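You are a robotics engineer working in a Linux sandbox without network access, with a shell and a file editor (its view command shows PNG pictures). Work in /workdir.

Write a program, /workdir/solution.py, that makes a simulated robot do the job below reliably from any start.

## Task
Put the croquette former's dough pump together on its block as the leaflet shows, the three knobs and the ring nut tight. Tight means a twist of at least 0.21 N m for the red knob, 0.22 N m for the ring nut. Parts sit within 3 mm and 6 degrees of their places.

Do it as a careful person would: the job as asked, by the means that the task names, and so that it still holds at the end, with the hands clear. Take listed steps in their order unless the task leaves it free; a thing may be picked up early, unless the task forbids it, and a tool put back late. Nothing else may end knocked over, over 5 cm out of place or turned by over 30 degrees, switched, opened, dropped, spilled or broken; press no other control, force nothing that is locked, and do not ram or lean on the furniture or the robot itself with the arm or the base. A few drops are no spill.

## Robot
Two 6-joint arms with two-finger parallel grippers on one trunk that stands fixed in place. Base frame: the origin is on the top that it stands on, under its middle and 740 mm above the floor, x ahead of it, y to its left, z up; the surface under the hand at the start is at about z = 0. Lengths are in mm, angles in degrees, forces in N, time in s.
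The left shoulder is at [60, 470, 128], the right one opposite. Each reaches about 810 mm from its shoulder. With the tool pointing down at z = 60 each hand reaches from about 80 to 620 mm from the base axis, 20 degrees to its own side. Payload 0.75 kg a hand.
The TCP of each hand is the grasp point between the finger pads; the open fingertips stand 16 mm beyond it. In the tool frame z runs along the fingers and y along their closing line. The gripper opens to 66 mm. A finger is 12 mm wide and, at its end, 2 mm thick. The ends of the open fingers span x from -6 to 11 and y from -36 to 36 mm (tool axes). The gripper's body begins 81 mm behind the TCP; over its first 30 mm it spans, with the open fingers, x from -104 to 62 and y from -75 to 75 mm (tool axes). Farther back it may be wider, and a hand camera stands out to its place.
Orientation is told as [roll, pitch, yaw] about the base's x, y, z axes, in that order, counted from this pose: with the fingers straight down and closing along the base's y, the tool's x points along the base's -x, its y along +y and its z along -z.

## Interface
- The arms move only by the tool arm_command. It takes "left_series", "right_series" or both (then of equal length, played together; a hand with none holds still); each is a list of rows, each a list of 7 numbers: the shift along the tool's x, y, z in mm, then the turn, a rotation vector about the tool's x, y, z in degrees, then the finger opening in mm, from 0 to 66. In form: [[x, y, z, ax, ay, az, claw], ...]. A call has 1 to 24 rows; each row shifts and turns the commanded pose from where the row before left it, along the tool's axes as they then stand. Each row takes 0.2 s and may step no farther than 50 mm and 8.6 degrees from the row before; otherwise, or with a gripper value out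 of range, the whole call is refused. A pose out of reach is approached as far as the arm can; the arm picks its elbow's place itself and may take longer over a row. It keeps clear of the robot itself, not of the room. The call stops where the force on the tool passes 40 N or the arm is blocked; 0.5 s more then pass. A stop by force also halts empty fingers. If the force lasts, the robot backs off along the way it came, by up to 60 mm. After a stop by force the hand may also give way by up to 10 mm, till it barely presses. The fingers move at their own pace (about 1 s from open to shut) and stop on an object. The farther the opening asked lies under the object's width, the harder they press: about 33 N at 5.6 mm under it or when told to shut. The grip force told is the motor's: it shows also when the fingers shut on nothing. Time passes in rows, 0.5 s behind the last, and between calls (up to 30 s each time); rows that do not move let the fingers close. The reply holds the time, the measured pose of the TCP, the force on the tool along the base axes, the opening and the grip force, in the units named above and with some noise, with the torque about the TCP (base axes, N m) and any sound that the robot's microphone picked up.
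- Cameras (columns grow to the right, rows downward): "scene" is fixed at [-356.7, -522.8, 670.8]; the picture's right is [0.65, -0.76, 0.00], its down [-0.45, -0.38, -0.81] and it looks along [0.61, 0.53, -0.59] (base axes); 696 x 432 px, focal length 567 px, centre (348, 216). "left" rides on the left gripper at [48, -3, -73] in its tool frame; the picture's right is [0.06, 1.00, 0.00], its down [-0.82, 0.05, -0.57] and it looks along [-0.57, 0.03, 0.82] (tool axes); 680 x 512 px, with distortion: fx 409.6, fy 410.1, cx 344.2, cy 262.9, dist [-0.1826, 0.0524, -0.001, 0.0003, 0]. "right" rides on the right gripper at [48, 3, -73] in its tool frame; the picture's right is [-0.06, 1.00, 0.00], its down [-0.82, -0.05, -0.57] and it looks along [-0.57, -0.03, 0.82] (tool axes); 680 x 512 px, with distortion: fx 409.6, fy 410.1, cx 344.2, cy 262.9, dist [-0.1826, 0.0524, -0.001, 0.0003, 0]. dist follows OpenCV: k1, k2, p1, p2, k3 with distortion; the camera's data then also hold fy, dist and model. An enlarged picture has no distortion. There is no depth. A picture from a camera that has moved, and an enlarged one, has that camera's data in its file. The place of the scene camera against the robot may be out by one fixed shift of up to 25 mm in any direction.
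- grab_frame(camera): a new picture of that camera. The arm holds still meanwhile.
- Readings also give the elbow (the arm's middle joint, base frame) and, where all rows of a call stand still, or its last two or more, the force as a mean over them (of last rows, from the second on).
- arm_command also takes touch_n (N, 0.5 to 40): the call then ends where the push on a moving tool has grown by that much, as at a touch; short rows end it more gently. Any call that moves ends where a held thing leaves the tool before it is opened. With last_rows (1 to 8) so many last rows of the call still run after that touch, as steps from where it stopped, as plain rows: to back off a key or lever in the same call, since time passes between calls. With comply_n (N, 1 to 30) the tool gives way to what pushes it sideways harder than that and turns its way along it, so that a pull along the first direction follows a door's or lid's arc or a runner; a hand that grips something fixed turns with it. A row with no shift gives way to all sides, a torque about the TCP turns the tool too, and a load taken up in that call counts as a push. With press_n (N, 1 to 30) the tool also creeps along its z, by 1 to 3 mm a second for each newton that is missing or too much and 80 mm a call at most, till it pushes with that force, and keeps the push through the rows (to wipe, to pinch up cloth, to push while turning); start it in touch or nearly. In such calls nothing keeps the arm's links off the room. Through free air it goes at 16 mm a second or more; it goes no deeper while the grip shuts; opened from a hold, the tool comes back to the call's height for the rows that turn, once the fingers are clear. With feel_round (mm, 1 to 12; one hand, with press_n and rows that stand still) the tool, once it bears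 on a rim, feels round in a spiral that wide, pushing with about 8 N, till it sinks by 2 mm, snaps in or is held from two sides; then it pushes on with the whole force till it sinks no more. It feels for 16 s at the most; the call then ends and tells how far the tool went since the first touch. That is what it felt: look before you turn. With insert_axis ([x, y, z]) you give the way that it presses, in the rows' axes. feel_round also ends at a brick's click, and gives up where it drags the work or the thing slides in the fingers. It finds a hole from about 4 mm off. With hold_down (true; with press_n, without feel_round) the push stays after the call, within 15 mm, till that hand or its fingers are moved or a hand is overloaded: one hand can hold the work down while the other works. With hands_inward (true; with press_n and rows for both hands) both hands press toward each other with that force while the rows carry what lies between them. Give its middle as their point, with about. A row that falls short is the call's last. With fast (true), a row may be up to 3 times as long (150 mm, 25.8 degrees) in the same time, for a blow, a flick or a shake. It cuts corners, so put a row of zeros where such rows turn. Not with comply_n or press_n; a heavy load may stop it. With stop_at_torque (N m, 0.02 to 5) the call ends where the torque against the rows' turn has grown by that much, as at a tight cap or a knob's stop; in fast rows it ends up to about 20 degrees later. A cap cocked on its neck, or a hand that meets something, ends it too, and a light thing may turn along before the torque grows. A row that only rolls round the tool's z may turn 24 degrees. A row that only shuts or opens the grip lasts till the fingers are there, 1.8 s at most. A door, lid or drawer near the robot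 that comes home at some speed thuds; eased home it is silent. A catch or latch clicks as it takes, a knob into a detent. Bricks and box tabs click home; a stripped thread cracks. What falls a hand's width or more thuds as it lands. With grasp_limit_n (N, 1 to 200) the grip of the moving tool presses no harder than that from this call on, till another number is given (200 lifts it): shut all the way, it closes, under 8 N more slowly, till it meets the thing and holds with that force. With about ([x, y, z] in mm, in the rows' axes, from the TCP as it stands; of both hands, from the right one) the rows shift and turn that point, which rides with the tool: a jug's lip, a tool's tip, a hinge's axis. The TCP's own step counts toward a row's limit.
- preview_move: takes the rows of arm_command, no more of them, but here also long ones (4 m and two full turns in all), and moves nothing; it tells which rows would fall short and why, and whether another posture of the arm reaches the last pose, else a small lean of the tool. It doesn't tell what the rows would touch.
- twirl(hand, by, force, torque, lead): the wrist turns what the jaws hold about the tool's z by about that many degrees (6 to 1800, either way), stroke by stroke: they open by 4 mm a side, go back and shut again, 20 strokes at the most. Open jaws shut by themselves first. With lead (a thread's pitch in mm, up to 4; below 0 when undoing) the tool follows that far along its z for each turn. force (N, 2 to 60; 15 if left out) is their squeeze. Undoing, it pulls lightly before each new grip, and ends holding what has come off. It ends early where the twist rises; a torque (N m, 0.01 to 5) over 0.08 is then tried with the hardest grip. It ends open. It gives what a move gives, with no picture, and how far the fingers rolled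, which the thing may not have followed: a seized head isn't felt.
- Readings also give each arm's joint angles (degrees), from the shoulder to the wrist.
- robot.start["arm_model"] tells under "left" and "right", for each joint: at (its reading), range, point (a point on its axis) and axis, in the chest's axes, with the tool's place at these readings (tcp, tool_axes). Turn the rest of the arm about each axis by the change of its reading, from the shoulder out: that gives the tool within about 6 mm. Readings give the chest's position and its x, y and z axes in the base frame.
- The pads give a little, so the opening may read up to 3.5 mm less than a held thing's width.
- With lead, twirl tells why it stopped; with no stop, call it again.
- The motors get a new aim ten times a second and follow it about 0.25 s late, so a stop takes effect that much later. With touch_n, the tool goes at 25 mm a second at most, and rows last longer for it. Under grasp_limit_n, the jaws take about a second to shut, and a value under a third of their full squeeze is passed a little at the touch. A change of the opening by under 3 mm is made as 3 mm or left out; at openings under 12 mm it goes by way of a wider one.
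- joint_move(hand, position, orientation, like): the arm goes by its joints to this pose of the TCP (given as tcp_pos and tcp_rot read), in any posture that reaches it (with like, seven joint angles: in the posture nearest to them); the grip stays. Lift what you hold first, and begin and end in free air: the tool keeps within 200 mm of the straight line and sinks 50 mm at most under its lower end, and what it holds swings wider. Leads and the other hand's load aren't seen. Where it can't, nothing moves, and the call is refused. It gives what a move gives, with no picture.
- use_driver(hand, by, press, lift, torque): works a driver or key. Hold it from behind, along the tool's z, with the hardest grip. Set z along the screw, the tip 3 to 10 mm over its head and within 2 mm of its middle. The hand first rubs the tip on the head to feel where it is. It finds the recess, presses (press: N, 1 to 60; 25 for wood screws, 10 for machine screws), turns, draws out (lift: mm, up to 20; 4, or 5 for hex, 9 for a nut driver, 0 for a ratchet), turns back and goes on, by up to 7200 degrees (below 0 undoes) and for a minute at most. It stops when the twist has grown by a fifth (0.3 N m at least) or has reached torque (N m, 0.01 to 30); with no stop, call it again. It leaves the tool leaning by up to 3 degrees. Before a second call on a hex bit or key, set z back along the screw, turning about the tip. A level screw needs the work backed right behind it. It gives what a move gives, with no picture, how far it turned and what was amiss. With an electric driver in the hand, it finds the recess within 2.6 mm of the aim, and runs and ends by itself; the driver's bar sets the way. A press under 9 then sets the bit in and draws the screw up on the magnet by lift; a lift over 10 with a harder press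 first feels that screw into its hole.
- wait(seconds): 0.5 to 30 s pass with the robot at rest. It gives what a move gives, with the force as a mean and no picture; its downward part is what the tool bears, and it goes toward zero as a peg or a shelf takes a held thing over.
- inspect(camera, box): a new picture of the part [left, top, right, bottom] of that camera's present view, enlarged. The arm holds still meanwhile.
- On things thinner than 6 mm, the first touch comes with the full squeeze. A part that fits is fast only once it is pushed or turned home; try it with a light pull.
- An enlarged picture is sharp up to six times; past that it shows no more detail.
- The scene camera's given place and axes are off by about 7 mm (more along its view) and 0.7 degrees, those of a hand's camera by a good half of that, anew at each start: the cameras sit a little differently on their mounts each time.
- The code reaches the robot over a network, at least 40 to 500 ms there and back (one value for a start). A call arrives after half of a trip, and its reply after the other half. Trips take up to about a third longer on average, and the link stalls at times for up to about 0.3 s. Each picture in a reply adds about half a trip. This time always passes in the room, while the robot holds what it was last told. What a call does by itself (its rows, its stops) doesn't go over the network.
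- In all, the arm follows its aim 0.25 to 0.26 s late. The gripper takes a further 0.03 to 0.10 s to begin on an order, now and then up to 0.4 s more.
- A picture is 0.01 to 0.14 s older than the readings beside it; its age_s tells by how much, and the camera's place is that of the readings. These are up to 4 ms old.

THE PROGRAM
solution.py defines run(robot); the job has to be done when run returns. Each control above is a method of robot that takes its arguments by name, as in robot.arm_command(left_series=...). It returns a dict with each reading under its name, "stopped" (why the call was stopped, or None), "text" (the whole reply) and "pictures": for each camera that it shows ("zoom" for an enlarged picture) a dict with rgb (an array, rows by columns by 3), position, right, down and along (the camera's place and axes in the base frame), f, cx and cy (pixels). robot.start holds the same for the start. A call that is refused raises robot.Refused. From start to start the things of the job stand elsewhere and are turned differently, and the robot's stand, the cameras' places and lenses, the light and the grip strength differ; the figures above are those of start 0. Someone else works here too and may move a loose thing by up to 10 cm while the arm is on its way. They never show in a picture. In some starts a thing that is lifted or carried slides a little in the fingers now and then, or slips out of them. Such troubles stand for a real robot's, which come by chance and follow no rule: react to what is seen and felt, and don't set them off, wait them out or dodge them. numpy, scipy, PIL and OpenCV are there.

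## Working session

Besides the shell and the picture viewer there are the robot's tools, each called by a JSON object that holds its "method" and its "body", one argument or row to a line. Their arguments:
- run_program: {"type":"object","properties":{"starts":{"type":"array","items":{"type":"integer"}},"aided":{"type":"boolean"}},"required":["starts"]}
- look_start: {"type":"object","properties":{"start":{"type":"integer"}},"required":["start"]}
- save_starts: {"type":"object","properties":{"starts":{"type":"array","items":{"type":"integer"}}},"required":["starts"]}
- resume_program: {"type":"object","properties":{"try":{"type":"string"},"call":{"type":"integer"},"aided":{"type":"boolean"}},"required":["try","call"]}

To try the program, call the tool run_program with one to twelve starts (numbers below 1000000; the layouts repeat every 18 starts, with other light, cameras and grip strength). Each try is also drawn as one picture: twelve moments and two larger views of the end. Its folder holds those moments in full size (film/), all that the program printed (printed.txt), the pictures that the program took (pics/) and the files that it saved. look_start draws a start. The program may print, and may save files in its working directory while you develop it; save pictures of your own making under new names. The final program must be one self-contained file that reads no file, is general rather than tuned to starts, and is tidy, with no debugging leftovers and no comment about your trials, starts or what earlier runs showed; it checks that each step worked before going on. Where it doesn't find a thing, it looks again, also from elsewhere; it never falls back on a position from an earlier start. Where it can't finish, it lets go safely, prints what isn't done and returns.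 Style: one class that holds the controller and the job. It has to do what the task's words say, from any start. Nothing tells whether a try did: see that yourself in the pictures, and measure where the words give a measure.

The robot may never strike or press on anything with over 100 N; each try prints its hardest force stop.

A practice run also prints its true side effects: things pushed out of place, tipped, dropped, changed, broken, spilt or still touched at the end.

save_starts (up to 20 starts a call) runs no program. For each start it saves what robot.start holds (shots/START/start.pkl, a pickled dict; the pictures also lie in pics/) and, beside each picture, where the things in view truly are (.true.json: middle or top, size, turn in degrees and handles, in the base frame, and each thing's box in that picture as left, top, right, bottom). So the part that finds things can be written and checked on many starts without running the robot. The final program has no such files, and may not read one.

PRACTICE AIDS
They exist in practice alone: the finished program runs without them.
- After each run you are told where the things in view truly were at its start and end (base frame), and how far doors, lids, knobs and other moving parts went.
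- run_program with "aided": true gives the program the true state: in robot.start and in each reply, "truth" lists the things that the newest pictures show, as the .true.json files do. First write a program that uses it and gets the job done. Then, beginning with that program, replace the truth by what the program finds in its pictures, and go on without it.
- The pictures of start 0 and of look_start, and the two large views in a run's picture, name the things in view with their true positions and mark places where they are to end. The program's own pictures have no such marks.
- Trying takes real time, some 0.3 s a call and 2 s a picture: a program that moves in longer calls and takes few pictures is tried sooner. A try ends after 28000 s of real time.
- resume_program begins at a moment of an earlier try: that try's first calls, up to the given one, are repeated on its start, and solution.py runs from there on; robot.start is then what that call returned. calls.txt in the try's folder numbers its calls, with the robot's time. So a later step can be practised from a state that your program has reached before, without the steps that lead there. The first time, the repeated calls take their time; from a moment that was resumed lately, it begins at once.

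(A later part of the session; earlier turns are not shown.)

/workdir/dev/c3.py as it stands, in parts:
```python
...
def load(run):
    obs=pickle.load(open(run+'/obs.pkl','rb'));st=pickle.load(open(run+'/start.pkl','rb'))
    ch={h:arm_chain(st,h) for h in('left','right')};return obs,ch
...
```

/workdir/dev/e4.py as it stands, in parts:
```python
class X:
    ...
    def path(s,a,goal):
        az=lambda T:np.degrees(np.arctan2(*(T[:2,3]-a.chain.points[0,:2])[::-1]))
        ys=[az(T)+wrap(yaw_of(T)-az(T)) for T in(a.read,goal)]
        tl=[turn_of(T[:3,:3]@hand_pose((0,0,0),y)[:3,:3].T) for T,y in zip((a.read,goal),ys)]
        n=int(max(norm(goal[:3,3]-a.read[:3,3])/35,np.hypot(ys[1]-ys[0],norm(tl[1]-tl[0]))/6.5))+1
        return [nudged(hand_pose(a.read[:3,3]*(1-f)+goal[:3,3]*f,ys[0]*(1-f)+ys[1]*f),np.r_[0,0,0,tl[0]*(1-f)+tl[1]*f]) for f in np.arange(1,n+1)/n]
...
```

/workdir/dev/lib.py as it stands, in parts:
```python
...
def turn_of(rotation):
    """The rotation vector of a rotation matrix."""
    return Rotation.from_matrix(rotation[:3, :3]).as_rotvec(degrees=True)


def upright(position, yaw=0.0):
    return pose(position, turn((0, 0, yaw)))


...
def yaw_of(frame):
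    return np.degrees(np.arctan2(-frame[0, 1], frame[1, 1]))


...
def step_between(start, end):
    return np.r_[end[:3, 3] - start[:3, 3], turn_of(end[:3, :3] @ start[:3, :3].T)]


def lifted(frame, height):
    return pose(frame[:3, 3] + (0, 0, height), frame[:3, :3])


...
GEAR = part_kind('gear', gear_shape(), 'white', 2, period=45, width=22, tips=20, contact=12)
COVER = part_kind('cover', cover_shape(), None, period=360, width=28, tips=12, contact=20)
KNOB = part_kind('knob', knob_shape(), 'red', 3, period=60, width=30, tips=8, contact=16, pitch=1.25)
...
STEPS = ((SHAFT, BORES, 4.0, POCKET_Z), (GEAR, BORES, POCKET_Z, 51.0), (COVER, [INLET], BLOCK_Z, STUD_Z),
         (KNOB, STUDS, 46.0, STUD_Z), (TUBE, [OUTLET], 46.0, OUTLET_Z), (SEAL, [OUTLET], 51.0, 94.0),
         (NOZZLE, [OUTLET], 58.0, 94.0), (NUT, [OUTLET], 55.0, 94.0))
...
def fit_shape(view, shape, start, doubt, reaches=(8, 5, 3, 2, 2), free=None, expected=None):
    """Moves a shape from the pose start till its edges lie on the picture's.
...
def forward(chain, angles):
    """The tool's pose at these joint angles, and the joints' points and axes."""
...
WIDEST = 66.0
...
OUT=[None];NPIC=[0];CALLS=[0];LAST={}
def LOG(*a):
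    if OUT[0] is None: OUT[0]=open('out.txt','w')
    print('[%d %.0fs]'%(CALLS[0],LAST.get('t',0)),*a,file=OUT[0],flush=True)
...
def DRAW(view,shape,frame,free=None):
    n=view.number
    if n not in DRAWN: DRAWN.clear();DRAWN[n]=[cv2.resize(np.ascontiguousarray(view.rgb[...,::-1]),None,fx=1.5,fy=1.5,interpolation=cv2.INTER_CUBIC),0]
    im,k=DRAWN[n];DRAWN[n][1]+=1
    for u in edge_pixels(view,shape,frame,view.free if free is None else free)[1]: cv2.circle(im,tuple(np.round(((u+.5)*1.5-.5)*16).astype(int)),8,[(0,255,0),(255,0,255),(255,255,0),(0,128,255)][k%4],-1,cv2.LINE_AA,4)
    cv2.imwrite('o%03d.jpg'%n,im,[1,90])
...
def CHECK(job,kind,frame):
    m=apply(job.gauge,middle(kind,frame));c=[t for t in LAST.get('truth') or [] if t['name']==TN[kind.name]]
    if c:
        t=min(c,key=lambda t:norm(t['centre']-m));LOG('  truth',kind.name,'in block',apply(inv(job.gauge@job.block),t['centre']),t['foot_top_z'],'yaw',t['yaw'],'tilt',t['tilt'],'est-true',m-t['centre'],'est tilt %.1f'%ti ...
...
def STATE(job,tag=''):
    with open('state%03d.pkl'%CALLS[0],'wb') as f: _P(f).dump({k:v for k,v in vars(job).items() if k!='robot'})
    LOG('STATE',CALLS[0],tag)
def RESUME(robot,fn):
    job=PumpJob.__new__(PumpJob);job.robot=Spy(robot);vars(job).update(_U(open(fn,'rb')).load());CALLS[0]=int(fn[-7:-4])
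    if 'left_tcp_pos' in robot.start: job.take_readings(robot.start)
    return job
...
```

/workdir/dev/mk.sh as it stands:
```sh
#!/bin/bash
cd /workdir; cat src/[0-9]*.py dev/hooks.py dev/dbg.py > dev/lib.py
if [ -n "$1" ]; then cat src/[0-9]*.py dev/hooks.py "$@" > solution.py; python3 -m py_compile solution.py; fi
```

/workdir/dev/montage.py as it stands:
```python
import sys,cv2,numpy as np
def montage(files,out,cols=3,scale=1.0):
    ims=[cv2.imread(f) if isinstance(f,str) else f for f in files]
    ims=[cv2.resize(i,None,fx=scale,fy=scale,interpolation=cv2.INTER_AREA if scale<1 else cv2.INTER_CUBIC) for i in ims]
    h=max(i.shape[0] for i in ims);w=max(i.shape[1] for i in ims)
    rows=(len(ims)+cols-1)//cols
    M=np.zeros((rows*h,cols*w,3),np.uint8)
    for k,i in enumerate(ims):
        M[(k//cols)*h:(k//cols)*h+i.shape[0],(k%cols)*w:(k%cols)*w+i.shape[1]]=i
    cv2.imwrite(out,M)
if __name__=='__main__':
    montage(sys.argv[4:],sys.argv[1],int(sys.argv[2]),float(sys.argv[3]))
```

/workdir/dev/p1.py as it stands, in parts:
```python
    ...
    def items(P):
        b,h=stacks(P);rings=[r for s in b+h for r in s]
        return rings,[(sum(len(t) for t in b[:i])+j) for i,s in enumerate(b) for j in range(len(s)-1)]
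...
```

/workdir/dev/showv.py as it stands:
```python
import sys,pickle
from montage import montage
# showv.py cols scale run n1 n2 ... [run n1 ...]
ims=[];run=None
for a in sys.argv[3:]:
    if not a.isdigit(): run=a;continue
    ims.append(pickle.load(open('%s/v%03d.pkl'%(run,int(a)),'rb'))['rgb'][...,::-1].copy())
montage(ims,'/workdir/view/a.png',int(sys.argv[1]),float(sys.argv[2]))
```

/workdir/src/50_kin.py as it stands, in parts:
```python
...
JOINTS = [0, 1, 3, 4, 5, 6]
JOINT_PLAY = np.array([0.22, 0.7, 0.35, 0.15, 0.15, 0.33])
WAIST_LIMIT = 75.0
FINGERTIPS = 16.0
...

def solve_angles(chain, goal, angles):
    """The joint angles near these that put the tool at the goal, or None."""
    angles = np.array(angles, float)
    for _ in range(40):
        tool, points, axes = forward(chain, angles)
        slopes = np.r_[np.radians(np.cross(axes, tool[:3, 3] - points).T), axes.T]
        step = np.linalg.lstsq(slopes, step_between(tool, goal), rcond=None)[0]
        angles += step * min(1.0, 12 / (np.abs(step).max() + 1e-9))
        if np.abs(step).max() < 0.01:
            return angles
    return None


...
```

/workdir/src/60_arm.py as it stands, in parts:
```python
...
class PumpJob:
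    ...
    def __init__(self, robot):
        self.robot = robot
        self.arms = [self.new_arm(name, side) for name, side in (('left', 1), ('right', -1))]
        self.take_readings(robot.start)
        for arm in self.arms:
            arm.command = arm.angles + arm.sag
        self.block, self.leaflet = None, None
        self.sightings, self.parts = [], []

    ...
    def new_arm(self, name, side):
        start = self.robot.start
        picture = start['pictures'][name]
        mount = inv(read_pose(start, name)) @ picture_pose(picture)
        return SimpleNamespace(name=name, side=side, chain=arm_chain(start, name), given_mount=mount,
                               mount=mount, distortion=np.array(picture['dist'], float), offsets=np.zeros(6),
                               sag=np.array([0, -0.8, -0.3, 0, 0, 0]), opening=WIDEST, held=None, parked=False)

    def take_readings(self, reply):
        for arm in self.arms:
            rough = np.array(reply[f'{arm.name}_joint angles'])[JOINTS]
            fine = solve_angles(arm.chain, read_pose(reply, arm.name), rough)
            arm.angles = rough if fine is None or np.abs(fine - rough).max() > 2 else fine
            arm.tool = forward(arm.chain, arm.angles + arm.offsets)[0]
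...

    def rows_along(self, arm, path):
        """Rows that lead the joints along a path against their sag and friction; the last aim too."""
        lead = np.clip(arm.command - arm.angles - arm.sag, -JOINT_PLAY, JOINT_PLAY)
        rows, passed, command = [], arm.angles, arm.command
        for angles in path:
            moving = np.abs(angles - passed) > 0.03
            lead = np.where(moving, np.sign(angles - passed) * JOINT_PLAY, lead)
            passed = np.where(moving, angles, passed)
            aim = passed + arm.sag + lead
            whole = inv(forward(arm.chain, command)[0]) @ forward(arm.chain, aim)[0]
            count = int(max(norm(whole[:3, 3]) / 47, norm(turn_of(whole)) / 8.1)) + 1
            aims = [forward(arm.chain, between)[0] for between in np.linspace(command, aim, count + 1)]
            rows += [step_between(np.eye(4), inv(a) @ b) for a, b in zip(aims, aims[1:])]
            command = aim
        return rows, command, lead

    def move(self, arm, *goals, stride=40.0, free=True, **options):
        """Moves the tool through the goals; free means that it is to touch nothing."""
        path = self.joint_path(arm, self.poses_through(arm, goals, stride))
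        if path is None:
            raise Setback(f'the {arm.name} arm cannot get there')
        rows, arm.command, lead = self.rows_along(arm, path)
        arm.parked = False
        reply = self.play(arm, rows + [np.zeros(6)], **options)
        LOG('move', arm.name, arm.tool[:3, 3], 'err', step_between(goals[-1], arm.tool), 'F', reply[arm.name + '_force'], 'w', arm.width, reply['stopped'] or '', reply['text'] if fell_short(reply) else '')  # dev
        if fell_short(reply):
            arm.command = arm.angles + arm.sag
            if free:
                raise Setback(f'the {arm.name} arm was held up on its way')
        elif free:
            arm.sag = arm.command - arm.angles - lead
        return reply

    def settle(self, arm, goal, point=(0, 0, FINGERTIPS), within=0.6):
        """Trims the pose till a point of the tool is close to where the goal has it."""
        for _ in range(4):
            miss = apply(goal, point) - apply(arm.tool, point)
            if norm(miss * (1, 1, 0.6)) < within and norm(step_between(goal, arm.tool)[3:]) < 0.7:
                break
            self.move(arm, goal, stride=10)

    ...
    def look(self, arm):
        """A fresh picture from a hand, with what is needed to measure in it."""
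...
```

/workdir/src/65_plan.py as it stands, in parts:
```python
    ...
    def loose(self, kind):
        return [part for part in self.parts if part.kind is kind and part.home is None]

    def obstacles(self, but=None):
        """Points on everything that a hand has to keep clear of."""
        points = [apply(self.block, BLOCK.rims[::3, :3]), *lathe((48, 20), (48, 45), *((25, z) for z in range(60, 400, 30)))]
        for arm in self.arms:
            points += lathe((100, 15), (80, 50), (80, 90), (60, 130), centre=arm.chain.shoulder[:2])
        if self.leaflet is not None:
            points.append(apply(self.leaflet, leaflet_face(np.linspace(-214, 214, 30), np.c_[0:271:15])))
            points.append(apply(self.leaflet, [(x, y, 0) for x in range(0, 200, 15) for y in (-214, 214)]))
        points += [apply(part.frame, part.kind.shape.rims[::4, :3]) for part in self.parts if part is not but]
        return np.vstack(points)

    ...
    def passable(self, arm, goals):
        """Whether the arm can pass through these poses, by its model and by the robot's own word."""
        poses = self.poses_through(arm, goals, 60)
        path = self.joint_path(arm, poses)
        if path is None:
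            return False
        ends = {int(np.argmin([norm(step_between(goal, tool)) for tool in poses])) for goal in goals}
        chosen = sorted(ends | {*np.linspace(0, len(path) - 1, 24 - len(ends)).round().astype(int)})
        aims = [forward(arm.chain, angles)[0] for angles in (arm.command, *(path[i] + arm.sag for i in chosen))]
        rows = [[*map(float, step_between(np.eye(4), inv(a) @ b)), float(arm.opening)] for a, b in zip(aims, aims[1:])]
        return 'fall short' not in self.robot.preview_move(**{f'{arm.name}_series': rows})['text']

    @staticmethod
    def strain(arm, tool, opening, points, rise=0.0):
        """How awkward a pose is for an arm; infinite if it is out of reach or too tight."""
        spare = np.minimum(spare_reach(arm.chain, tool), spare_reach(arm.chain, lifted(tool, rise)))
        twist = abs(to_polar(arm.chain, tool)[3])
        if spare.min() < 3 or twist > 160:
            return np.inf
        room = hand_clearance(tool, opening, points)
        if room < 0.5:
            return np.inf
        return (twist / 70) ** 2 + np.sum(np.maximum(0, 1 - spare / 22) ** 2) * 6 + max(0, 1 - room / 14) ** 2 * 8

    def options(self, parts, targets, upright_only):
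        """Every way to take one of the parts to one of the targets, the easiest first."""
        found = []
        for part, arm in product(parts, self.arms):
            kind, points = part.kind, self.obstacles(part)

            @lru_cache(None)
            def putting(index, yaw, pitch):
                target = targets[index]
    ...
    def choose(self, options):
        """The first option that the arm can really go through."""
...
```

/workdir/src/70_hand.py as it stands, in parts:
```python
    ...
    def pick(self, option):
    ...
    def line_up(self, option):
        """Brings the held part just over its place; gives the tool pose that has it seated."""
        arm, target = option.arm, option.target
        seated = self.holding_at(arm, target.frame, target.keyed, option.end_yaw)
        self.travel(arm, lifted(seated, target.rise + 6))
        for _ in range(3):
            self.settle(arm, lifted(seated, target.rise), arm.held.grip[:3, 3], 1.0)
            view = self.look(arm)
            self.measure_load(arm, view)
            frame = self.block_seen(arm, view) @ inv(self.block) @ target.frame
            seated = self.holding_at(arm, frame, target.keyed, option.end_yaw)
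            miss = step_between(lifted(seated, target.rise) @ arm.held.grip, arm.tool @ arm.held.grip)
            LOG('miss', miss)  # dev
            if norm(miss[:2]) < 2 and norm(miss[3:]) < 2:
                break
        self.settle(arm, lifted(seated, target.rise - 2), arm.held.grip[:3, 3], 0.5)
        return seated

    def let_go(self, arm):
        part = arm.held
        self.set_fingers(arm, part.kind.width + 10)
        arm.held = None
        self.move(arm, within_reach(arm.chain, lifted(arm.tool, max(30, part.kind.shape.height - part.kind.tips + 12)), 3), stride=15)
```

{"method": "run_program", "body": {
  "starts": [3,4,5],
  "aided": true
}}

```text
start 3: the program ran to its end; ended at 204 s after 87 calls; force stops 0; side effects: none; picture: runs/012_start3/film.png
truly, at the start (base frame, mm): gear shaft middle [371.0, -106.0, 28.0], turned -77.0 degrees; pump gear middle [201.0, -206.0, 16.0], turned 174.0 degrees; gear shaft middle [385.0, -164.0, 28.0], turned -77.0 degrees; pump gear middle [478.0, -245.0, 16.0], turned -65.0 degrees; pump cover middle [218.0, 335.0, 17.0], turned 75.0 degrees; filling tube middle [407.0, 267.0, 24.0], turned -59.0 degrees; nozzle seal middle [457.0, -62.0, 3.0], turned 130.0 degrees; dough nozzle middle [389.0, -297.0, 18.0], turned 94.0 degrees; red knob middle [451.0, 91.0, 12.0], turned 78.0 degrees; red knob middle [432.0, 157.0, 12.0], turned -60.0 degrees; red knob middle [394.0, 59.0, 12.0], turned 124.0 degrees; ring nut middle [79.0, -320.0, 8.0], turned 12.0 degrees; shaft block middle [378.0, -135.0, 10.0], turned -77.0 degrees; leaflet middle [613.0, 34.0, 133.0], turned -88.0 degrees
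truly, at the end (base frame, mm): gear shaft middle [371.0, -106.0, 28.0], turned -77.0 degrees; pump gear middle [201.0, -206.0, 16.0], turned 174.0 degrees; gear shaft middle [385.0, -164.0, 28.0], turned -77.0 degrees; pump gear middle [478.0, -245.0, 16.0], turned -65.0 degrees; pump cover middle [218.0, 335.0, 17.0], turned 75.0 degrees; filling tube middle [407.0, 267.0, 24.0], turned -59.0 degrees; nozzle seal middle [457.0, -62.0, 3.0], turned 130.0 degrees; dough nozzle middle [389.0, -297.0, 18.0], turned 94.0 degrees; red knob middle [451.0, 91.0, 12.0], turned 78.0 degrees; red knob middle [432.0, 157.0, 12.0], turned -60.0 degrees; red knob middle [394.0, 59.0, 12.0], turned 124.0 degrees; ring nut middle [79.0, -320.0, 8.0], turned 12.0 degrees; shaft block middle [378.0, -135.0, 10.0], turned -77.0 degrees
ok

start 4: the program ran to its end; ended at 194 s after 87 calls; force stops 0; side effects: none; picture: runs/012_start4/film.png
truly, at the start (base frame, mm): gear shaft middle [260.0, -168.0, 28.0], turned -82.0 degrees; pump gear middle [358.0, -227.0, 16.0], turned -168.0 degrees; gear shaft middle [268.0, -227.0, 28.0], turned -82.0 degrees; pump gear middle [478.0, -183.0, 16.0], turned 138.0 degrees; pump cover middle [281.0, 216.0, 17.0], turned 7.0 degrees; filling tube middle [449.0, -26.0, 24.0], turned -118.0 degrees; nozzle seal middle [481.0, -110.0, 3.0], turned -155.0 degrees; dough nozzle middle [369.0, -394.0, 18.0], turned -97.0 degrees; red knob middle [316.0, 425.0, 12.0], turned -165.0 degrees; red knob middle [459.0, 31.0, 12.0], turned 134.0 degrees; red knob middle [489.0, 125.0, 12.0], turned -165.0 degrees; ring nut middle [265.0, -312.0, 8.0], turned -130.0 degrees; shaft block middle [264.0, -197.0, 10.0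], turned -82.0 degrees; leaflet middle [656.0, -1.0, 133.0], turned -88.0 degrees
truly, at the end (base frame, mm): gear shaft middle [260.0, -168.0, 28.0], turned -82.0 degrees; pump gear middle [358.0, -227.0, 16.0], turned -168.0 degrees; gear shaft middle [268.0, -227.0, 28.0], turned -82.0 degrees; pump gear middle [478.0, -183.0, 16.0], turned 138.0 degrees; pump cover middle [281.0, 216.0, 17.0], turned 7.0 degrees; filling tube middle [449.0, -26.0, 24.0], turned -118.0 degrees; nozzle seal middle [481.0, -110.0, 3.0], turned -155.0 degrees; dough nozzle middle [369.0, -394.0, 18.0], turned -97.0 degrees; red knob middle [316.0, 425.0, 12.0], turned -165.0 degrees; red knob middle [459.0, 31.0, 12.0], turned 134.0 degrees; red knob middle [489.0, 125.0, 12.0], turned -165.0 degrees; ring nut middle [265.0, -312.0, 8.0], turned -130.0 degrees; shaft block middle [264.0, -197.0, 10.0], turned -82.0 degrees
ok

start 5: the program ran to its end; ended at 193 s after 87 calls; force stops 0; side effects: none; picture: runs/012_start5/film.png
truly, at the start (base frame, mm): gear shaft middle [433.0, -180.0, 28.0], turned -99.0 degrees; pump gear middle [344.0, 184.0, 16.0], turned 19.0 degrees; gear shaft middle [424.0, -239.0, 28.0], turned -99.0 degrees; pump gear middle [468.0, -90.0, 16.0], turned 2.0 degrees; pump cover middle [390.0, 388.0, 17.0], turned -3.0 degrees; filling tube middle [160.0, 94.0, 24.0], turned -1.0 degrees; nozzle seal middle [157.0, -163.0, 3.0], turned 4.0 degrees; dough nozzle middle [502.0, -191.0, 18.0], turned 69.0 degrees; red knob middle [393.0, -26.0, 12.0], turned 77.0 degrees; red knob middle [450.0, 53.0, 12.0], turned -12.0 degrees; red knob middle [457.0, 217.0, 12.0], turned -98.0 degrees; ring nut middle [267.0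, -388.0, 8.0], turned -29.0 degrees; shaft block middle [429.0, -210.0, 10.0], turned -99.0 degrees; leaflet middle [665.0, -56.0, 133.0], turned -90.0 degrees
truly, at the end (base frame, mm): gear shaft middle [433.0, -180.0, 28.0], turned -99.0 degrees; pump gear middle [344.0, 184.0, 16.0], turned 19.0 degrees; gear shaft middle [424.0, -239.0, 28.0], turned -99.0 degrees; pump gear middle [468.0, -90.0, 16.0], turned 2.0 degrees; pump cover middle [390.0, 388.0, 17.0], turned -3.0 degrees; filling tube middle [160.0, 94.0, 24.0], turned -1.0 degrees; nozzle seal middle [157.0, -163.0, 3.0], turned 4.0 degrees; dough nozzle middle [502.0, -191.0, 18.0], turned 69.0 degrees; red knob middle [393.0, -26.0, 12.0], turned 77.0 degrees; red knob middle [450.0, 53.0, 12.0], turned -12.0 degrees; red knob middle [457.0, 217.0, 12.0], turned -98.0 degrees; ring nut middle [267.0, -388.0, 8.0], turned -29.0 degrees; shaft block middle [429.0, -210.0, 10.0], turned -99.0 degrees
ok
```

```bash
cd /workdir/dev; cat > j2.py <<'E'
from lib import *
np.set_printoptions(precision=2,suppress=True,linewidth=200,formatter={'float':lambda x:'%6.2f'%x})
def levers(ch,q):
    T,P,A=forward(ch,q);u=np.cross(A[1],(0,0,1.));u*=np.sign(u@(P[4]-P[1]))
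    return np.array([(P[2]-P[1])@u,(P[4]-P[2])@u,(T[:3,3]-P[4])@u])/300
for n in(3,4,5):
  D,CH=pickle.load(open(f'../runs/012_start{n}/D.pkl','rb'))
  for h in('right','left'):
    ch=CH[h];d=[x for x in D[1:] if x['hand']==h][:-1];print(n,h,sum(x['short'] for x in d))
    rows=[]
    for a,b in zip(d[::2],d[1::2]):
        la,lb=a['cmd']-a['q'],b['cmd']-b['q'];rows.append(np.r_[levers(ch,a['q']),(la+lb)/2,(la-lb)/2*a['dir']])
    rows=np.array(rows)
    if n==3: print(rows[np.argsort(rows[:,0])])
    X=np.c_[np.ones(len(rows)),rows[:,:2]]
    for j in range(12):
        if j in(1,2,7,8):
            c=np.linalg.lstsq(X,rows[:,3+j],rcond=None)[0];print(' ',j,c,'res %.2f'%np.std(rows[:,3+j]-X@c),end='')
    print('\n  mean',rows[:,3:].mean(0),'\n  sd  ',rows[:,3:].std(0))
E
python3 j2.py
```

```text
3 right 0
[[ -0.21   0.98   0.08   0.25   0.48  -0.39  -0.56   0.09   0.23   0.38   0.16   0.63   0.02   0.11   0.48]
 [ -0.18   0.99  -0.07  -0.15   0.43  -0.38   0.02   0.26  -0.24   0.35   0.32   0.52   0.14   0.09   0.34]
 [ -0.07   0.99  -0.02  -0.27   0.49  -0.52   0.09   0.42  -0.40   0.37   0.29   0.38   0.05   0.06   0.57]
 [ -0.01   0.99  -0.11  -0.24   0.19  -0.34   0.30   0.26  -0.15   0.39   0.40   0.43   0.02   0.06   0.30]
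 [ -0.01   0.98  -0.12  -0.08   0.40  -0.46  -0.18   0.18  -0.19   0.24   0.37   0.42   0.17   0.09   0.50]
 [  0.25   0.97  -0.17   0.14   0.23  -0.63  -0.52   0.43   0.09   0.20   0.67   0.58   0.24   0.18   0.40]
 [  0.27   0.97   0.10   0.20   0.05  -0.32  -0.37   0.01   0.10   0.40   0.46   0.61   0.09   0.09   0.26]
 [  0.32   0.98  -0.11   0.11   0.10  -0.20  -0.28   0.24   0.04   0.36   0.45   0.35   0.07   0.01   0.24]
 [  0.33   0.96  -0.12  -0.11   0.07  -0.18   0.19   0.17  -0.33   0.41   0.49   0.52   0.12  -0.01   0.44]
 [  0.34   0.99  -0.09  -0.29   0.11  -0.26   0.35   0.12  -0.46   0.17   0.66   0.62   0.18  -0.09   0.63]
 [  0.36   0.99  -0.15   0.10   0.17  -0.51  -0.42   0.17  -0.08   0.31   0.51   0.42   0.14  -0.01   0.22]
 [  0.68   1.00  -0.13  -0.12  -0.53   0.28   0.46  -0.15  -0.25   0.39   0.76   0.42   0.18  -0.01   0.31]
 [  0.76   0.99   0.08   0.01  -0.70   0.27   0.09  -0.19  -0.07   0.24   0.77   0.47   0.27  -0.01   0.45]
 [  0.76   1.00   0.09  -0.00  -0.29  -0.21   0.17  -0.07  -0.16   0.30   0.61   0.20   0.12  -0.01   0.18]]
  1 [  2.42  -1.01  -2.10] res 0.13  2 [ -3.08   0.55   2.71] res 0.18  7 [  0.16   0.49   0.21] res 0.08  8 [  5.57  -0.10  -5.15] res 0.09
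  mean [ -0.03   0.09  -0.27  -0.05   0.14  -0.13   0.32   0.49   0.47   0.13   0.04   0.38] 
  sd   [  0.17   0.35   0.26   0.32   0.18   0.19   0.08   0.17   0.12   0.07   0.07   0.13]
3 left 0
[[ -0.10   0.98   0.10   0.31   0.36  -0.37  -0.41   0.21   0.44   0.29   0.33   0.50   0.16   0.00   0.08]
 [  0.02   0.98  -0.08   0.06   0.55  -0.49  -0.23   0.19   0.30   0.24   0.40   0.50   0.24   0.25   0.37]
 [  0.07   0.98   0.06  -0.08   0.21  -0.38  -0.03   0.22  -0.13   0.34   0.30   0.67   0.15   0.23   0.40]
 [  0.07   0.97  -0.13   0.33   0.16  -0.42  -0.53   0.32   0.43   0.24   0.37   0.39   0.07   0.17   0.31]
 [  0.12   0.95   0.02   0.46   0.08  -0.33  -0.81   0.15   0.70   0.19   0.55   0.37   0.03   0.07  -0.00]
 [  0.19   0.98  -0.09   0.38   0.25  -0.43  -0.63   0.26   0.39   0.30   0.47   0.51   0.24  -0.05   0.47]
 [  0.20   0.95   0.16  -0.26  -0.01  -0.19   0.62   0.06  -0.48   0.25   0.51   0.55   0.10   0.12   0.25]
 [  0.34   0.99  -0.11   0.06   0.09  -0.47  -0.39   0.31   0.22   0.30   0.48   0.32   0.05   0.34   0.22]
 [  0.36   1.00   0.02  -0.14  -0.04  -0.47   0.36   0.41  -0.05   0.16   0.82   0.12   0.32  -0.14   0.05]
 [  0.38   0.96  -0.14  -0.11  -0.03  -0.18   0.51   0.10  -0.17   0.36   0.68   0.57   0.21   0.14   0.13]
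 [  0.40   0.98  -0.02   0.12  -0.12  -0.32  -0.61   0.18   0.37   0.18   0.56   0.38   0.04   0.02   0.52]
 [  0.54   1.00   0.08  -0.23  -0.22  -0.17   0.27  -0.01  -0.07   0.19   0.60   0.39   0.21  -0.09   0.13]
 [  0.64   0.99   0.05  -0.11  -0.24  -0.09   0.41  -0.08  -0.15   0.33   0.85   0.66   0.31   0.20   0.43]
 [  0.69   0.99   0.03  -0.03  -0.11  -0.62  -0.04   0.28  -0.09   0.23   0.68   0.28   0.12   0.39   0.25]]
  1 [ -2.34  -0.88   2.71] res 0.10  2 [  3.44   0.23  -3.95] res 0.13  7 [  1.85   0.62  -1.51] res 0.09  8 [  3.14  -0.07  -2.74] res 0.14
  mean [  0.05   0.07  -0.35  -0.11   0.19   0.12   0.26   0.54   0.44   0.16   0.12   0.26] 
  sd   [  0.23   0.22   0.14   0.46   0.13   0.32   0.06   0.16   0.15   0.09   0.15   0.16]
4 right 0
  1 [  0.20  -1.13  -0.16] res 0.14  2 [  1.44   0.92  -1.83] res 0.25  7 [ -0.41   0.48   0.89] res 0.06  8 [  0.18  -0.06   0.31] res 0.07
  mean [  0.01  -0.29  -0.09   0.21  -0.07  -0.06   0.29   0.61   0.47   0.18   0.07   0.30] 
  sd   [  0.10   0.36   0.37   0.31   0.28   0.17   0.10   0.16   0.07   0.10   0.08   0.16]
4 left 0
  1 [  0.02  -0.87   0.63] res 0.10  2 [ -0.40  -0.03  -0.20] res 0.07  7 [  1.63   0.53  -1.25] res 0.04  8 [  1.57  -0.13  -1.17] res 0.10
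  mean [  0.20   0.41  -0.61  -0.20   0.12   0.22   0.34   0.55   0.40   0.13   0.11   0.33] 
  sd   [  0.20   0.29   0.07   0.33   0.14   0.28   0.06   0.16   0.11   0.08   0.11   0.10]
5 right 0
  1 [ -1.13  -0.96   1.09] res 0.15  2 [  0.12   0.94  -0.30] res 0.17  7 [ -1.11   0.48   1.62] res 0.11  8 [  0.12  -0.04   0.35] res 0.15
  mean [  0.17  -0.28   0.04  -0.28  -0.01   0.18   0.28   0.58   0.45   0.09   0.10   0.20] 
  sd   [  0.12   0.27   0.28   0.36   0.18   0.17   0.09   0.17   0.15   0.08   0.13   0.09]
5 left 0
  1 [ -2.24  -0.79   2.68] res 0.08  2 [ -1.78   0.28   1.32] res 0.13  7 [  0.80   0.34  -0.38] res 0.08  8 [  0.88  -0.10  -0.41] res 0.12
  mean [  0.09   0.21  -0.43  -0.33   0.14   0.23   0.28   0.50   0.45   0.12   0.08   0.30] 
  sd   [  0.23   0.21   0.16   0.48   0.12   0.39   0.09   0.12   0.12   0.09   0.09   0.08]
```

```bash
cd /workdir/dev; cat > j3.py <<'E'
from lib import *
np.set_printoptions(precision=2,suppress=True,linewidth=200,formatter={'float':lambda x:'%6.2f'%x})
rows=[];k=0
for n in(3,4,5):
  D,CH=pickle.load(open(f'../runs/012_start{n}/D.pkl','rb'))
  for h in('right','left'):
    ch=CH[h];d=[x for x in D[1:] if x['hand']==h][:-1]
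    for x in d:
        T,P,A=forward(ch,x['q']);u=np.cross(A[1],(0,0,1.));u*=np.sign(u@(P[4]-P[1]))
        e,f,t=np.array([(P[2]-P[1])@u,(P[4]-P[2])@u,(T[:3,3]-P[4])@u])/300
        J=np.r_[np.radians(np.cross(A,T[:3,3]-P).T),A.T]
        B=np.eye(6);B[:3,3:]=np.radians(np.cross(np.eye(3),T[:3,3]-(300,0,200)).T)
        rows.append(dict(k=k,lag=x['cmd']-x['q'],dir=x['dir'],e=e,f=f,t=t,J=J,G=np.linalg.solve(J,B),T=T))
    k+=1
def design(r):
    X=np.zeros((6,36+13));X[:,6*r['k']:6*r['k']+6]=r['G']
    X[1,36:39]=1,r['e'],r['t'];X[2,39:41]=1,r['t'];X[4,41]=0
    for j in range(6): X[j,42+j]=r['dir'][j]
    X[1,48]=r['dir'][1]*r['e'];return X
X=np.vstack([design(r) for r in rows]);y=np.concatenate([r['lag'] for r in rows])
c=np.linalg.lstsq(X,y,rcond=1e-6)[0];print(c[:36].reshape(6,6));print(c[36:])
res=(y-X@c).reshape(-1,6);print(res.std(0))
cart=np.array([r['J']@x for r,x in zip(rows,res)]);print(cart.std(0),np.abs(cart).max(0))
print(cart[:28])
E
python3 j3.py
```

```text
[[ -0.15  -0.18  -9.99  -0.96   0.78   0.15]
 [  0.34  -0.05 -10.08   1.01   0.76   0.02]
 [ -1.31  -0.35  -8.16  -0.64   0.82   0.07]
 [  0.33  -1.61 -11.14   1.15   0.59   0.00]
 [ -1.66  -0.85  -9.43  -0.90   0.66   0.09]
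 [  0.79  -0.01 -10.74   1.06   0.75   0.02]]
[ -0.55  -0.90  -0.06  -0.51  -0.37  -0.00   0.29   0.42   0.45   0.13   0.09   0.29   0.47]
[  0.11   0.13   0.18   0.13   0.17   0.17]
[  0.63   0.59   0.57   0.13   0.13   0.15] [  1.88   2.42   1.84   0.46   0.31   0.38]
[[  0.23  -0.34  -0.30   0.07   0.09  -0.12]
 [ -1.28  -0.38  -0.30  -0.13   0.07   0.07]
 [ -0.53   0.11   0.47   0.11   0.11  -0.38]
 [ -0.59   0.24   0.63   0.12  -0.14  -0.13]
 [ -1.07   0.23  -0.64  -0.24   0.19  -0.03]
 [ -0.55  -1.10  -0.20  -0.20  -0.03  -0.03]
 [ -0.32  -0.01   0.88   0.01  -0.25  -0.18]
 [ -0.55  -0.38   0.76  -0.00   0.06   0.08]
 [  0.05  -0.60   0.28   0.04   0.18   0.16]
 [  0.30  -0.08   0.02  -0.17   0.12  -0.20]
 [  0.59   0.24   0.25   0.06  -0.18  -0.03]
 [ -1.72   0.64  -0.36   0.05   0.00   0.09]
 [ -0.43  -0.41  -0.26   0.11   0.10  -0.06]
 [ -0.28   0.41   0.35   0.20   0.02  -0.03]
 [  0.84  -0.35  -0.52  -0.09  -0.13   0.10]
 [ -1.67   0.12  -1.19   0.14   0.10  -0.14]
 [ -0.24   0.40  -0.09   0.10   0.09  -0.11]
 [  0.39   1.21  -0.72   0.05   0.06   0.15]
 [  0.43  -0.04   0.51  -0.15   0.19   0.24]
 [ -0.07  -0.56   0.60   0.06   0.10  -0.19]
 [ -0.05   0.25  -1.05  -0.03  -0.03  -0.24]
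 [  1.14   0.07  -0.27  -0.09   0.20   0.19]
 [  0.71   0.22   0.68   0.05  -0.17   0.10]
 [  0.47   0.35   0.01  -0.12  -0.23  -0.16]
 [ -1.00   0.17  -0.27   0.00   0.09   0.27]
 [  0.35  -0.56  -0.65  -0.25   0.13  -0.24]
 [  0.24  -0.50   0.43  -0.02   0.03  -0.01]
 [  1.00   0.33  -0.61   0.08  -0.00   0.17]]
```

```bash
cd /workdir; python3 - <<'E'
p='src/50_kin.py';s=open(p).read()
s=s.replace("JOINT_PLAY = np.array([0.22, 0.7, 0.35, 0.15, 0.15, 0.33])\n","")
s=s.replace('''def solve_angles(''','''def sag_and_play(chain, angles):
    """How far the joints' aims lie off their readings under the arm's weight, and by friction."""
    _, (_, shoulder, elbow, _, wrist, _), _ = forward(chain, angles)
    lever = (elbow - shoulder)[:2] @ (wrist - shoulder)[:2] / norm((wrist - shoulder)[:2]) / 300
    return (np.array([0, -0.55 - 0.9 * lever, -0.5, 0, 0, 0]),
            np.array([0.28, 0.4 + 0.46 * lever, 0.43, 0.12, 0.09, 0.28]))


def solve_angles(''')
open(p,'w').write(s)
p='src/60_arm.py';s=open(p).read()
s=s.replace("""        for arm in self.arms:
            arm.command = arm.angles + arm.sag
""","""        for arm in self.arms:
            self.assume_at_rest(arm)
""")
s=s.replace("""                               sag=np.array([0, -0.8, -0.3, 0, 0, 0]), opening=WIDEST, held=None, parked=False)
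""","""                               opening=WIDEST, held=None, parked=False)

    @staticmethod
    def assume_at_rest(arm):
        \"\"\"Takes the arm's command to be the one that holds it where it is.\"\"\"
        arm.command = arm.angles + sag_and_play(arm.chain, arm.angles)[0]
""")
old=s[s.index("    def rows_along"):s.index("    def move(self")]
new='''    @staticmethod
    def rows_along(arm, path):
        """Rows that lead the joints along a path against their sag and friction; the last aim too."""
        sag, play = sag_and_play(arm.chain, arm.angles)
        lead = np.clip((arm.command - arm.angles - sag) / play, -1, 1)
        rows, passed, command = [], arm.angles, arm.command
        for angles in path:
            moving = np.abs(angles - passed) > 0.04
            lead = np.where(moving, np.sign(angles - passed), lead)
            passed = np.where(moving, angles, passed)
            sag, play = sag_and_play(arm.chain, passed)
            aim = passed + sag + lead * play
            whole = inv(forward(arm.chain, command)[0]) @ forward(arm.chain, aim)[0]
            count = int(max(norm(whole[:3, 3]) / 47, norm(turn_of(whole)) / 8.1)) + 1
            aims = [forward(arm.chain, between)[0] for between in np.linspace(command, aim, count + 1)]
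            rows += [step_between(np.eye(4), inv(a) @ b) for a, b in zip(aims, aims[1:])]
            command = aim
        return rows, command

'''
s=s.replace(old,new)
s=s.replace("rows, arm.command, lead = self.rows_along(arm, path)","rows, arm.command = self.rows_along(arm, path)")
s=s.replace("""            arm.command = arm.angles + arm.sag
            if free:""","""            self.assume_at_rest(arm)
            if free:""")
s=s.replace("""            arm.sag = arm.command - arm.angles - lead
""","""            arm.command = arm.command + 0.4 * (arm.angles - path[-1])
""")
s=s.replace("""            if norm(miss * (1, 1, 0.6)) < within""","""            if norm(miss * (1, 1, 0.4)) < within""")
s=s.replace("within=0.6)","within=0.8)")
open(p,'w').write(s)
p='src/65_plan.py';s=open(p).read()
s=s.replace("""        aims = [forward(arm.chain, angles)[0] for angles in (arm.command, *(path[i] + arm.sag for i in chosen))]
""","""        aims = [arm.command, *(path[i] + sag_and_play(arm.chain, path[i])[0] for i in chosen)]
        aims = [forward(arm.chain, angles)[0] for angles in aims]
""")
open(p,'w').write(s)
p='src/70_hand.py';s=open(p).read()
s=s.replace("arm.held.grip[:3, 3], 1.0)","arm.held.grip[:3, 3], 1.8)").replace("arm.held.grip[:3, 3], 0.5)","arm.held.grip[:3, 3], 0.6)")
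open(p,'w').write(s)
E
cat > dev/common.py <<'E'
def targets(s,kind,spots,z,entry):
    done=[p.home for p in s.parts if p.kind is kind and p.home]
    T=[SimpleNamespace(frame=s.block@upright((*xy,z),0),rise=entry-z+5,keyed=kind is COVER,index=i) for i,xy in enumerate(spots) if i not in[h.index for h in done]]
    if kind is GEAR and done:
        g=[p for p in s.parts if p.kind is GEAR and p.home][0];T[0].keyed=True;T[0].frame=T[0].frame@upright((0,0,0),22.5-yaw_of(inv(s.block)@g.frame))
    return T
def bring(s,kind,spots,z,entry):
    o=s.choose(s.options(s.loose(kind),targets(s,kind,spots,z,entry),bool(kind.pitch)))
    s.pick(o);seat=s.line_up(o);s.o,s.seat=o,seat;STATE(s,'over '+kind.name);return o,seat
def foot(s,a,tag=''):
    F=a.tool@a.held.grip;LOG('foot',tag,step_between(np.eye(4),inv(s.block)@F));return F
def peek(s,a,kind,F,doubt=(1.5,1.5,2,1,1,6)):
    v=s.look(a);f=fit_shape(v,kind.showing,F,doubt,(8,5,3,2));LOG('seen %.2f'%f.support,f.count,step_between(np.eye(4),inv(s.block)@f.frame));DRAW(v,kind.showing,f.frame);CHECK(s,kind,f.frame);return f
def place_test(s,kind,spots,z,entry,over=3):
    o,seat=bring(s,kind,spots,z,entry);a,p=o.arm,o.part
    s.move(a,lifted(seat,-over),stride=4,free=False);F=foot(s,a)
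    s.let_go(a);p.home=o.target;p.frame=peek(s,a,kind,F).frame;STATE(s,'done '+kind.name)
def guarded(f):
    def run(robot):
        try: f(robot);print('ok')
        except Exception: traceback.print_exc(file=OUT[0]);OUT[0].flush();print('failed')
    return run
E
cat > dev/r5.py <<'E'
@guarded
def run(robot):
    s=RESUME(robot,'/workdir/runs/009_start2/state157.pkl');L,R=s.arms
    for a in s.arms: s.assume_at_rest(a)
    o,seat=bring(s,*STEPS[3]);a,p=o.arm,o.part
    s.move(a,lifted(seat,9-4),stride=2,free=False);F=foot(s,a);peek(s,a,KNOB,F);STATE(s,'on stud')
    for k in range(5):
        r=s.take_readings(s.robot.twirl(hand=a.name,by=720,force=15,torque=0.28,lead=1.25));LOG(r['text'],{k:v for k,v in r.items() if k not in('text','pictures','truth')});s.assume_at_rest(a)
        F=peek(s,a,KNOB,foot(s,a)).frame
        if r['stopped']: break
    s.let_go(a);peek(s,a,KNOB,F)
E
bash dev/mk.sh dev/common.py dev/r5.py
```

```text
(no output)
```

{"method": "resume_program", "body": {
  "try": "009_start2",
  "call": 157,
  "aided": true
}}

```text
start 2: the program ran to its end; ended at 403 s after 27 calls; force stops 0; side effects: none; picture: runs/013_start2/film.png
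truly, at the start (base frame, mm): pump gear middle [471.0, 59.0, 16.0], turned 14.0 degrees; pump gear middle [407.0, -184.0, 16.0], turned -32.0 degrees; pump cover middle [130.0, 169.0, 17.0], turned 94.0 degrees; filling tube middle [497.0, -393.0, 24.0], turned -72.0 degrees; nozzle seal middle [206.0, -435.0, 3.0], turned -151.0 degrees; dough nozzle middle [554.0, -181.0, 18.0], turned -71.0 degrees; red knob middle [483.0, -140.0, 12.0], turned 47.0 degrees; red knob middle [360.0, 454.0, 12.0], turned -28.0 degrees; red knob middle [291.0, 157.0, 12.0], turned 122.0 degrees; ring nut middle [415.0, -299.0, 8.0], turned 68.0 degrees; shaft block middle [203.0, -225.0, 10.0], turned -122.0 degrees; leaflet middle [658.0, 89.0, 133.0], turned -88.0 degrees
truly, at the end (base frame, mm): gear shaft middle [307.0, -21.0, 28.0], turned -123.0 degrees; pump gear middle [302.0, 121.0, 18.0], turned 8.0 degrees; gear shaft middle [307.0, 21.0, 28.0], turned -123.0 degrees; pump gear middle [308.0, -20.0, 36.0], turned -17.0 degrees; pump cover middle [371.0, 63.0, 44.0], turned -163.0 degrees; filling tube middle [497.0, -393.0, 24.0], turned -72.0 degrees; nozzle seal middle [206.0, -435.0, 3.0], turned -151.0 degrees; dough nozzle middle [554.0, -181.0, 18.0], turned -71.0 degrees; red knob middle [483.0, -140.0, 12.0], turned 47.0 degrees; red knob middle [543.0, 274.0, 15.0], turned -151.0 degrees; red knob middle [290.0, 159.0, 12.0], turned 122.0 degrees; ring nut middle [415.0, -299.0, 8.0], turned 68.0 degrees; shaft block middle [201.0, -225.0, 10.0], turned -124.0 degrees; leaflet middle [658.0, 89.0, 133.0], turned -88.0 degrees
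ok
```

```bash
cd /workdir; cut -c1-1500 runs/013_start2/out.txt
```

```text
[158 0s] preview_move {} every row is in reach
[158 0s] chosen knob left cost 1.1 0 0 -60.0 [369.13 455.68   0.  ] [364.39  -0.51  46.  ]
[159 297s] move left [369.75 453.75  66.62] err [ 0.62 -1.93  2.62 -1.   -0.66  0.16] F [0.4, -1.0, 0.9] w 46.4  
[160 297s] picture 1 left grain 0.045
[160 297s] examine knob 0.74 181 [-0.52 -2.5   0.91 -0.02 -0.19  0.36]
[161 300s] move left [370.42 452.44  28.76] err [ 1.81 -0.74  0.85 -0.81 -0.36 -0.17] F [-0.8, 0.2, 1.3] w 46.4  
[162 302s] move left [369.03 451.96  25.96] err [ 0.42 -1.22  1.05 -0.53 -0.36 -0.08] F [1.1, -0.3, 1.3] w 46.4  
[163 303s] move left [369.93 451.99  24.99] err [ 1.32 -1.2   0.09 -0.16  0.03  0.01] F [-1.6, 0.5, 0.0] w 46.4  
[164 304s] move left [368.03 452.28  24.81] err [-0.58 -0.91 -0.1  -0.07 -0.07  0.1 ] F [3.6, -0.6, -0.6] w 46.4  
[165 305s] move left [369.33 452.58  25.38] err [ 0.72 -0.6   0.47 -0.04  0.13 -0.4 ] F [-2.8, 0.1, 0.1] w 46.4  
[166 307s] fingers 0 29.2 32.8 
[167 309s] move left [370.89 453.85  48.38] err [ 0.66  0.55  0.67  0.01 -0.    0.11] F [0.4, 0.1, -2.0] w 29.2  
[169 315s] move left [364.41  -3.75 102.93] err [-0.39 -2.54 12.46 -1.2  -0.87 -0.36] F [2.5, -4.4, 8.1] w 29.2  
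[170 317s] move left [366.11  -6.25 100.54] err [ 1.31 -5.04 16.07 -1.95 -1.17  0.04] F [-1.5, 0.0, 16.3] w 29.2  
[171 319s] move left [366.11  -6.56 100.17] err [ 1.31 -5.35 15.7  -2.12 -1.28 -0.26] F [2.3, -5.7, 19.4] w 29.2  
[172 321s] move left [363.45  -1.46  85.85] err [-1.35 -0.25  1.38 -0.31 -0.01  0.15] F [0.7, -2.8, 16.0] w 29.2  
[173 321s] picture 2 left grain 0.058
[173 321s] load knob 0.57 82 [ 0.2   0.27 -1.67 -0.51  0.63  1.66] tool [363.45  -1.46  85.85]
[173 321s]   truth knob in block [48.    0.98 76.  ] [60.0, 91.0] yaw -90.0 tilt 11 est-true [ 0.76 -1.16 -1.46] est tilt 0.5
[173 321s] block here 1.00 49 [ 0.25 -0.15  0.14 -0.01 -0.01 -0.03]
[173 321s] miss [-1.44  0.1   2.89  0.5  -0.13  0.14]
[174 323s] move left [363.58  -1.25  85.69] err [-1.37  0.11  4.72  0.05  0.06 -0.04] F [1.3, -2.9, 12.6] w 29.2  
[175 325s] move left [363.8   -1.14  85.49] err [-1.15  0.22  4.53 -0.18  0.26 -0.24] F [-2.1, 1.8, 18.9] w 29.2  
[176 326s] move left [364.19  -1.56  84.64] err [-0.75 -0.19  3.67 -0.35 -0.05  0.16] F [-1.1, -0.1, 22.3] w 29.2  
[177 328s] move left [364.98  -2.05  84.61] err [ 0.04 -0.69  3.64 -0.12 -0.05 -0.04] F [-6.0, 5.9, 19.2] w 29.2  
[177 328s] STATE 177 over knob
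[178 330s] move left [364.7   -1.47  81.46] err [-0.25 -0.1   7.49 -0.33 -0.29 -0.25] F [-2.8, 3.1, 26.4] w 29.2  
[178 330s] foot  [ 50.1   -0.41  58.64  -0.15  -0.45 -59.72]
[179 330s] picture 3 left grain 0.057
[179 330s] seen 0.88 117 [ 49.29   1.12  63.45  -0.31  -0.87 -59.76]
[179 330s]   truth knob in block [49.    0.98 74.  ] [63.0, 86.0] yaw -90.0 tilt 0 est-true [0.17 0.28 0.95] est tilt 0.9
[179 330s] STATE 179 on stud
[180 398s] twirl {'hand': 'left', 'by': 720, 'force': 15, 'torque': 0.28, 'lead': 1.25} t: 397.6 | left_tcp_pos: [361.9, 5.8, 75.9] | left_tcp_rot: [2.7, 5.0, -28.4] | left_force: [2.2, -4.1, 0.2] | left_mean force: [2.9, -4.39, 0.55] | left_wrist_torque: [0.07, 0.02, -0.01] | left_gripper_width: 0.0 | left_grasp_force: 13.7 | left_joint angles: [56.9, 52.4, 0.0, 35.5, 0.1, 97.8, 28.4] | left_elbow: [208.9, 239.9, 264.2] | right_tcp_pos: [253.4, -395.1, 204.0] | right_tcp_rot: [-1.8, -0.5, 19.9] | right_force: [-0.2, 0.3, -0.3] | right_mean force: [0.13, -0.05, 0.07] | right_wrist_torque: [0.0, 0.0, -0.03] | right_gripper_width: 32.4 | right_grasp_force: 0.0 | right_joint angles: [22.9, -29.0, 0.0, 122.0, -1.8, 86.7, 3.1] | right_elbow: [-26.0, -506.0, 419.1] | chest position: [0.1, 0.1, 128.2] | chest axes: [[1.0, 0
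[180 398s] t: 397.6
left_tcp_pos: [361.9, 5.8, 75.9]
left_tcp_rot: [2.7, 5.0, -28.4]
left_force: [2.2, -4.1, 0.2]
left_mean force: [2.9, -4.39, 0.55]
left_wrist_torque: [0.07, 0.02, -0.01]
left_gripper_width: 0.0
left_grasp_force: 13.7
left_joint angles: [56.9, 52.4, 0.0, 35.5, 0.1, 97.8, 28.4]
left_elbow: [208.9, 239.9, 264.2]
right_tcp_pos: [253.4, -395.1, 204.0]
right_tcp_rot: [-1.8, -0.5, 19.9]
right_force: [-0.2, 0.3, -0.3]
right_mean force: [0.13, -0.05, 0.07]
right_wrist_torque: [0.0, 0.0, -0.03]
right_gripper_width: 32.4
right_grasp_force: 0.0
right_joint angles: [22.9, -29.0, 0.0, 122.0, -1.8, 86.7, 3.1]
right_elbow: [-26.0, -506.0, 419.1]
chest position: [0.1, 0.1, 128.2]
chest axes: [[1.0, 0.0, 0.0], [0.0, 1.0, 0.0], [0.0, 0.0, 1.0]]
fingers rolled: 151.0
strokes: 3
stopped: the grip shut on nothing {'stopped': 'the grip shut on nothing', 't': 397.6, 'left_tcp_pos': [361.9, 5.8, 75.9], 'left_tcp_rot': [2.7, 5.0, -28.4], 'left_force': [2.2, -4.1, 0.2], 'left_mean force': [2.9, -4.39, 0.55], 'left_wrist_torque': [0.07, 0.02, -0.01], 'left_gripper_width': 0.0, 'left_grasp_force': 13.7, 'left_joint angles': [56.9, 52.4, 0.0, 35.5, 0.1, 97.8, 28.4], 'left_elbow': [208.9, 239.9, 264.2], 'right_tcp_pos': [253.4, -395.1, 204.0], 'right_tcp_rot': [-1.8, -0.5, 19.9], 'right_force': [-0.2, 0.3, -0.3], 'right_mean force': [0.13, -0.05, 0.07], 'right_wrist_torque': [0.0, 0.0, -0.03], 'right_gripper_width': 32.4, 'right_grasp_force': 0.0, 'right_joint angles': [22.9, -29.0, 0.0, 122.0, -1.8, 86.7, 3.1], 'right_elbow': [-26.0, -506.0, 419.1], 'chest position': [0.1, 0.1, 128.2], 'chest axes': [[1.0, 0.0, 0.0], [0.0, 1.0, 0.0], [0.0, 0.0, 1.0]], 'fingers rolled': 151.0, 'strokes': 3}
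[180 398s] foot  [ 49.61   0.23  52.84   3.02   2.48 -27.74]
[181 398s] picture 4 left grain 0.047
[181 398s] seen 0.10 5 [ 49.72   0.19  53.22   3.17   2.47 -30.41]
[181 398s]   truth knob in block [-16.77 159.07  12.  ] [0.0, 23.0] yaw 122.0 tilt 0 est-true [  67.03 -159.52   52.7 ] est tilt 4.0
[182 400s] fingers 40 40.0 0.0 
[183 402s] move left [365.51  -2.58 105.45] err [-0.29 -0.    0.67  0.05  0.09  0.03] F [-1.0, 2.0, 0.2] w 40.0  
[184 402s] picture 5 left grain 0.050
[184 402s] seen 0.11 26 [ 50.33   0.13  52.78   3.31   3.01 -29.31]
[184 402s]   truth knob in block [-16.77 159.07  12.  ] [0.0, 23.0] yaw 122.0 tilt 0 est-true [  67.74 -159.64   52.25] est tilt 4.4
```

```bash
cd /workdir; ls runs/013_start2 runs/013_start2/film; python3 dev/showv.py 3 0.75 runs/009_start2 34 runs/013_start2 1 2 3 4 5
```

```text
runs/013_start2:
calls.txt
film
film.png
o001.jpg
o002.jpg
o003.jpg
o004.jpg
o005.jpg
out.txt
pics
printed.txt
solution.py
state177.pkl
state179.pkl
v001.pkl
v002.pkl
v003.pkl
v004.pkl
v005.pkl

runs/013_start2/film:
00_79s.png
01_98s.png
02_112s.png
03_133s.png
04_151s.png
05_170s.png
06_190s.png
07_216s.png
08_244s.png
09_291s.png
10_323s.png
11_403s.png
```

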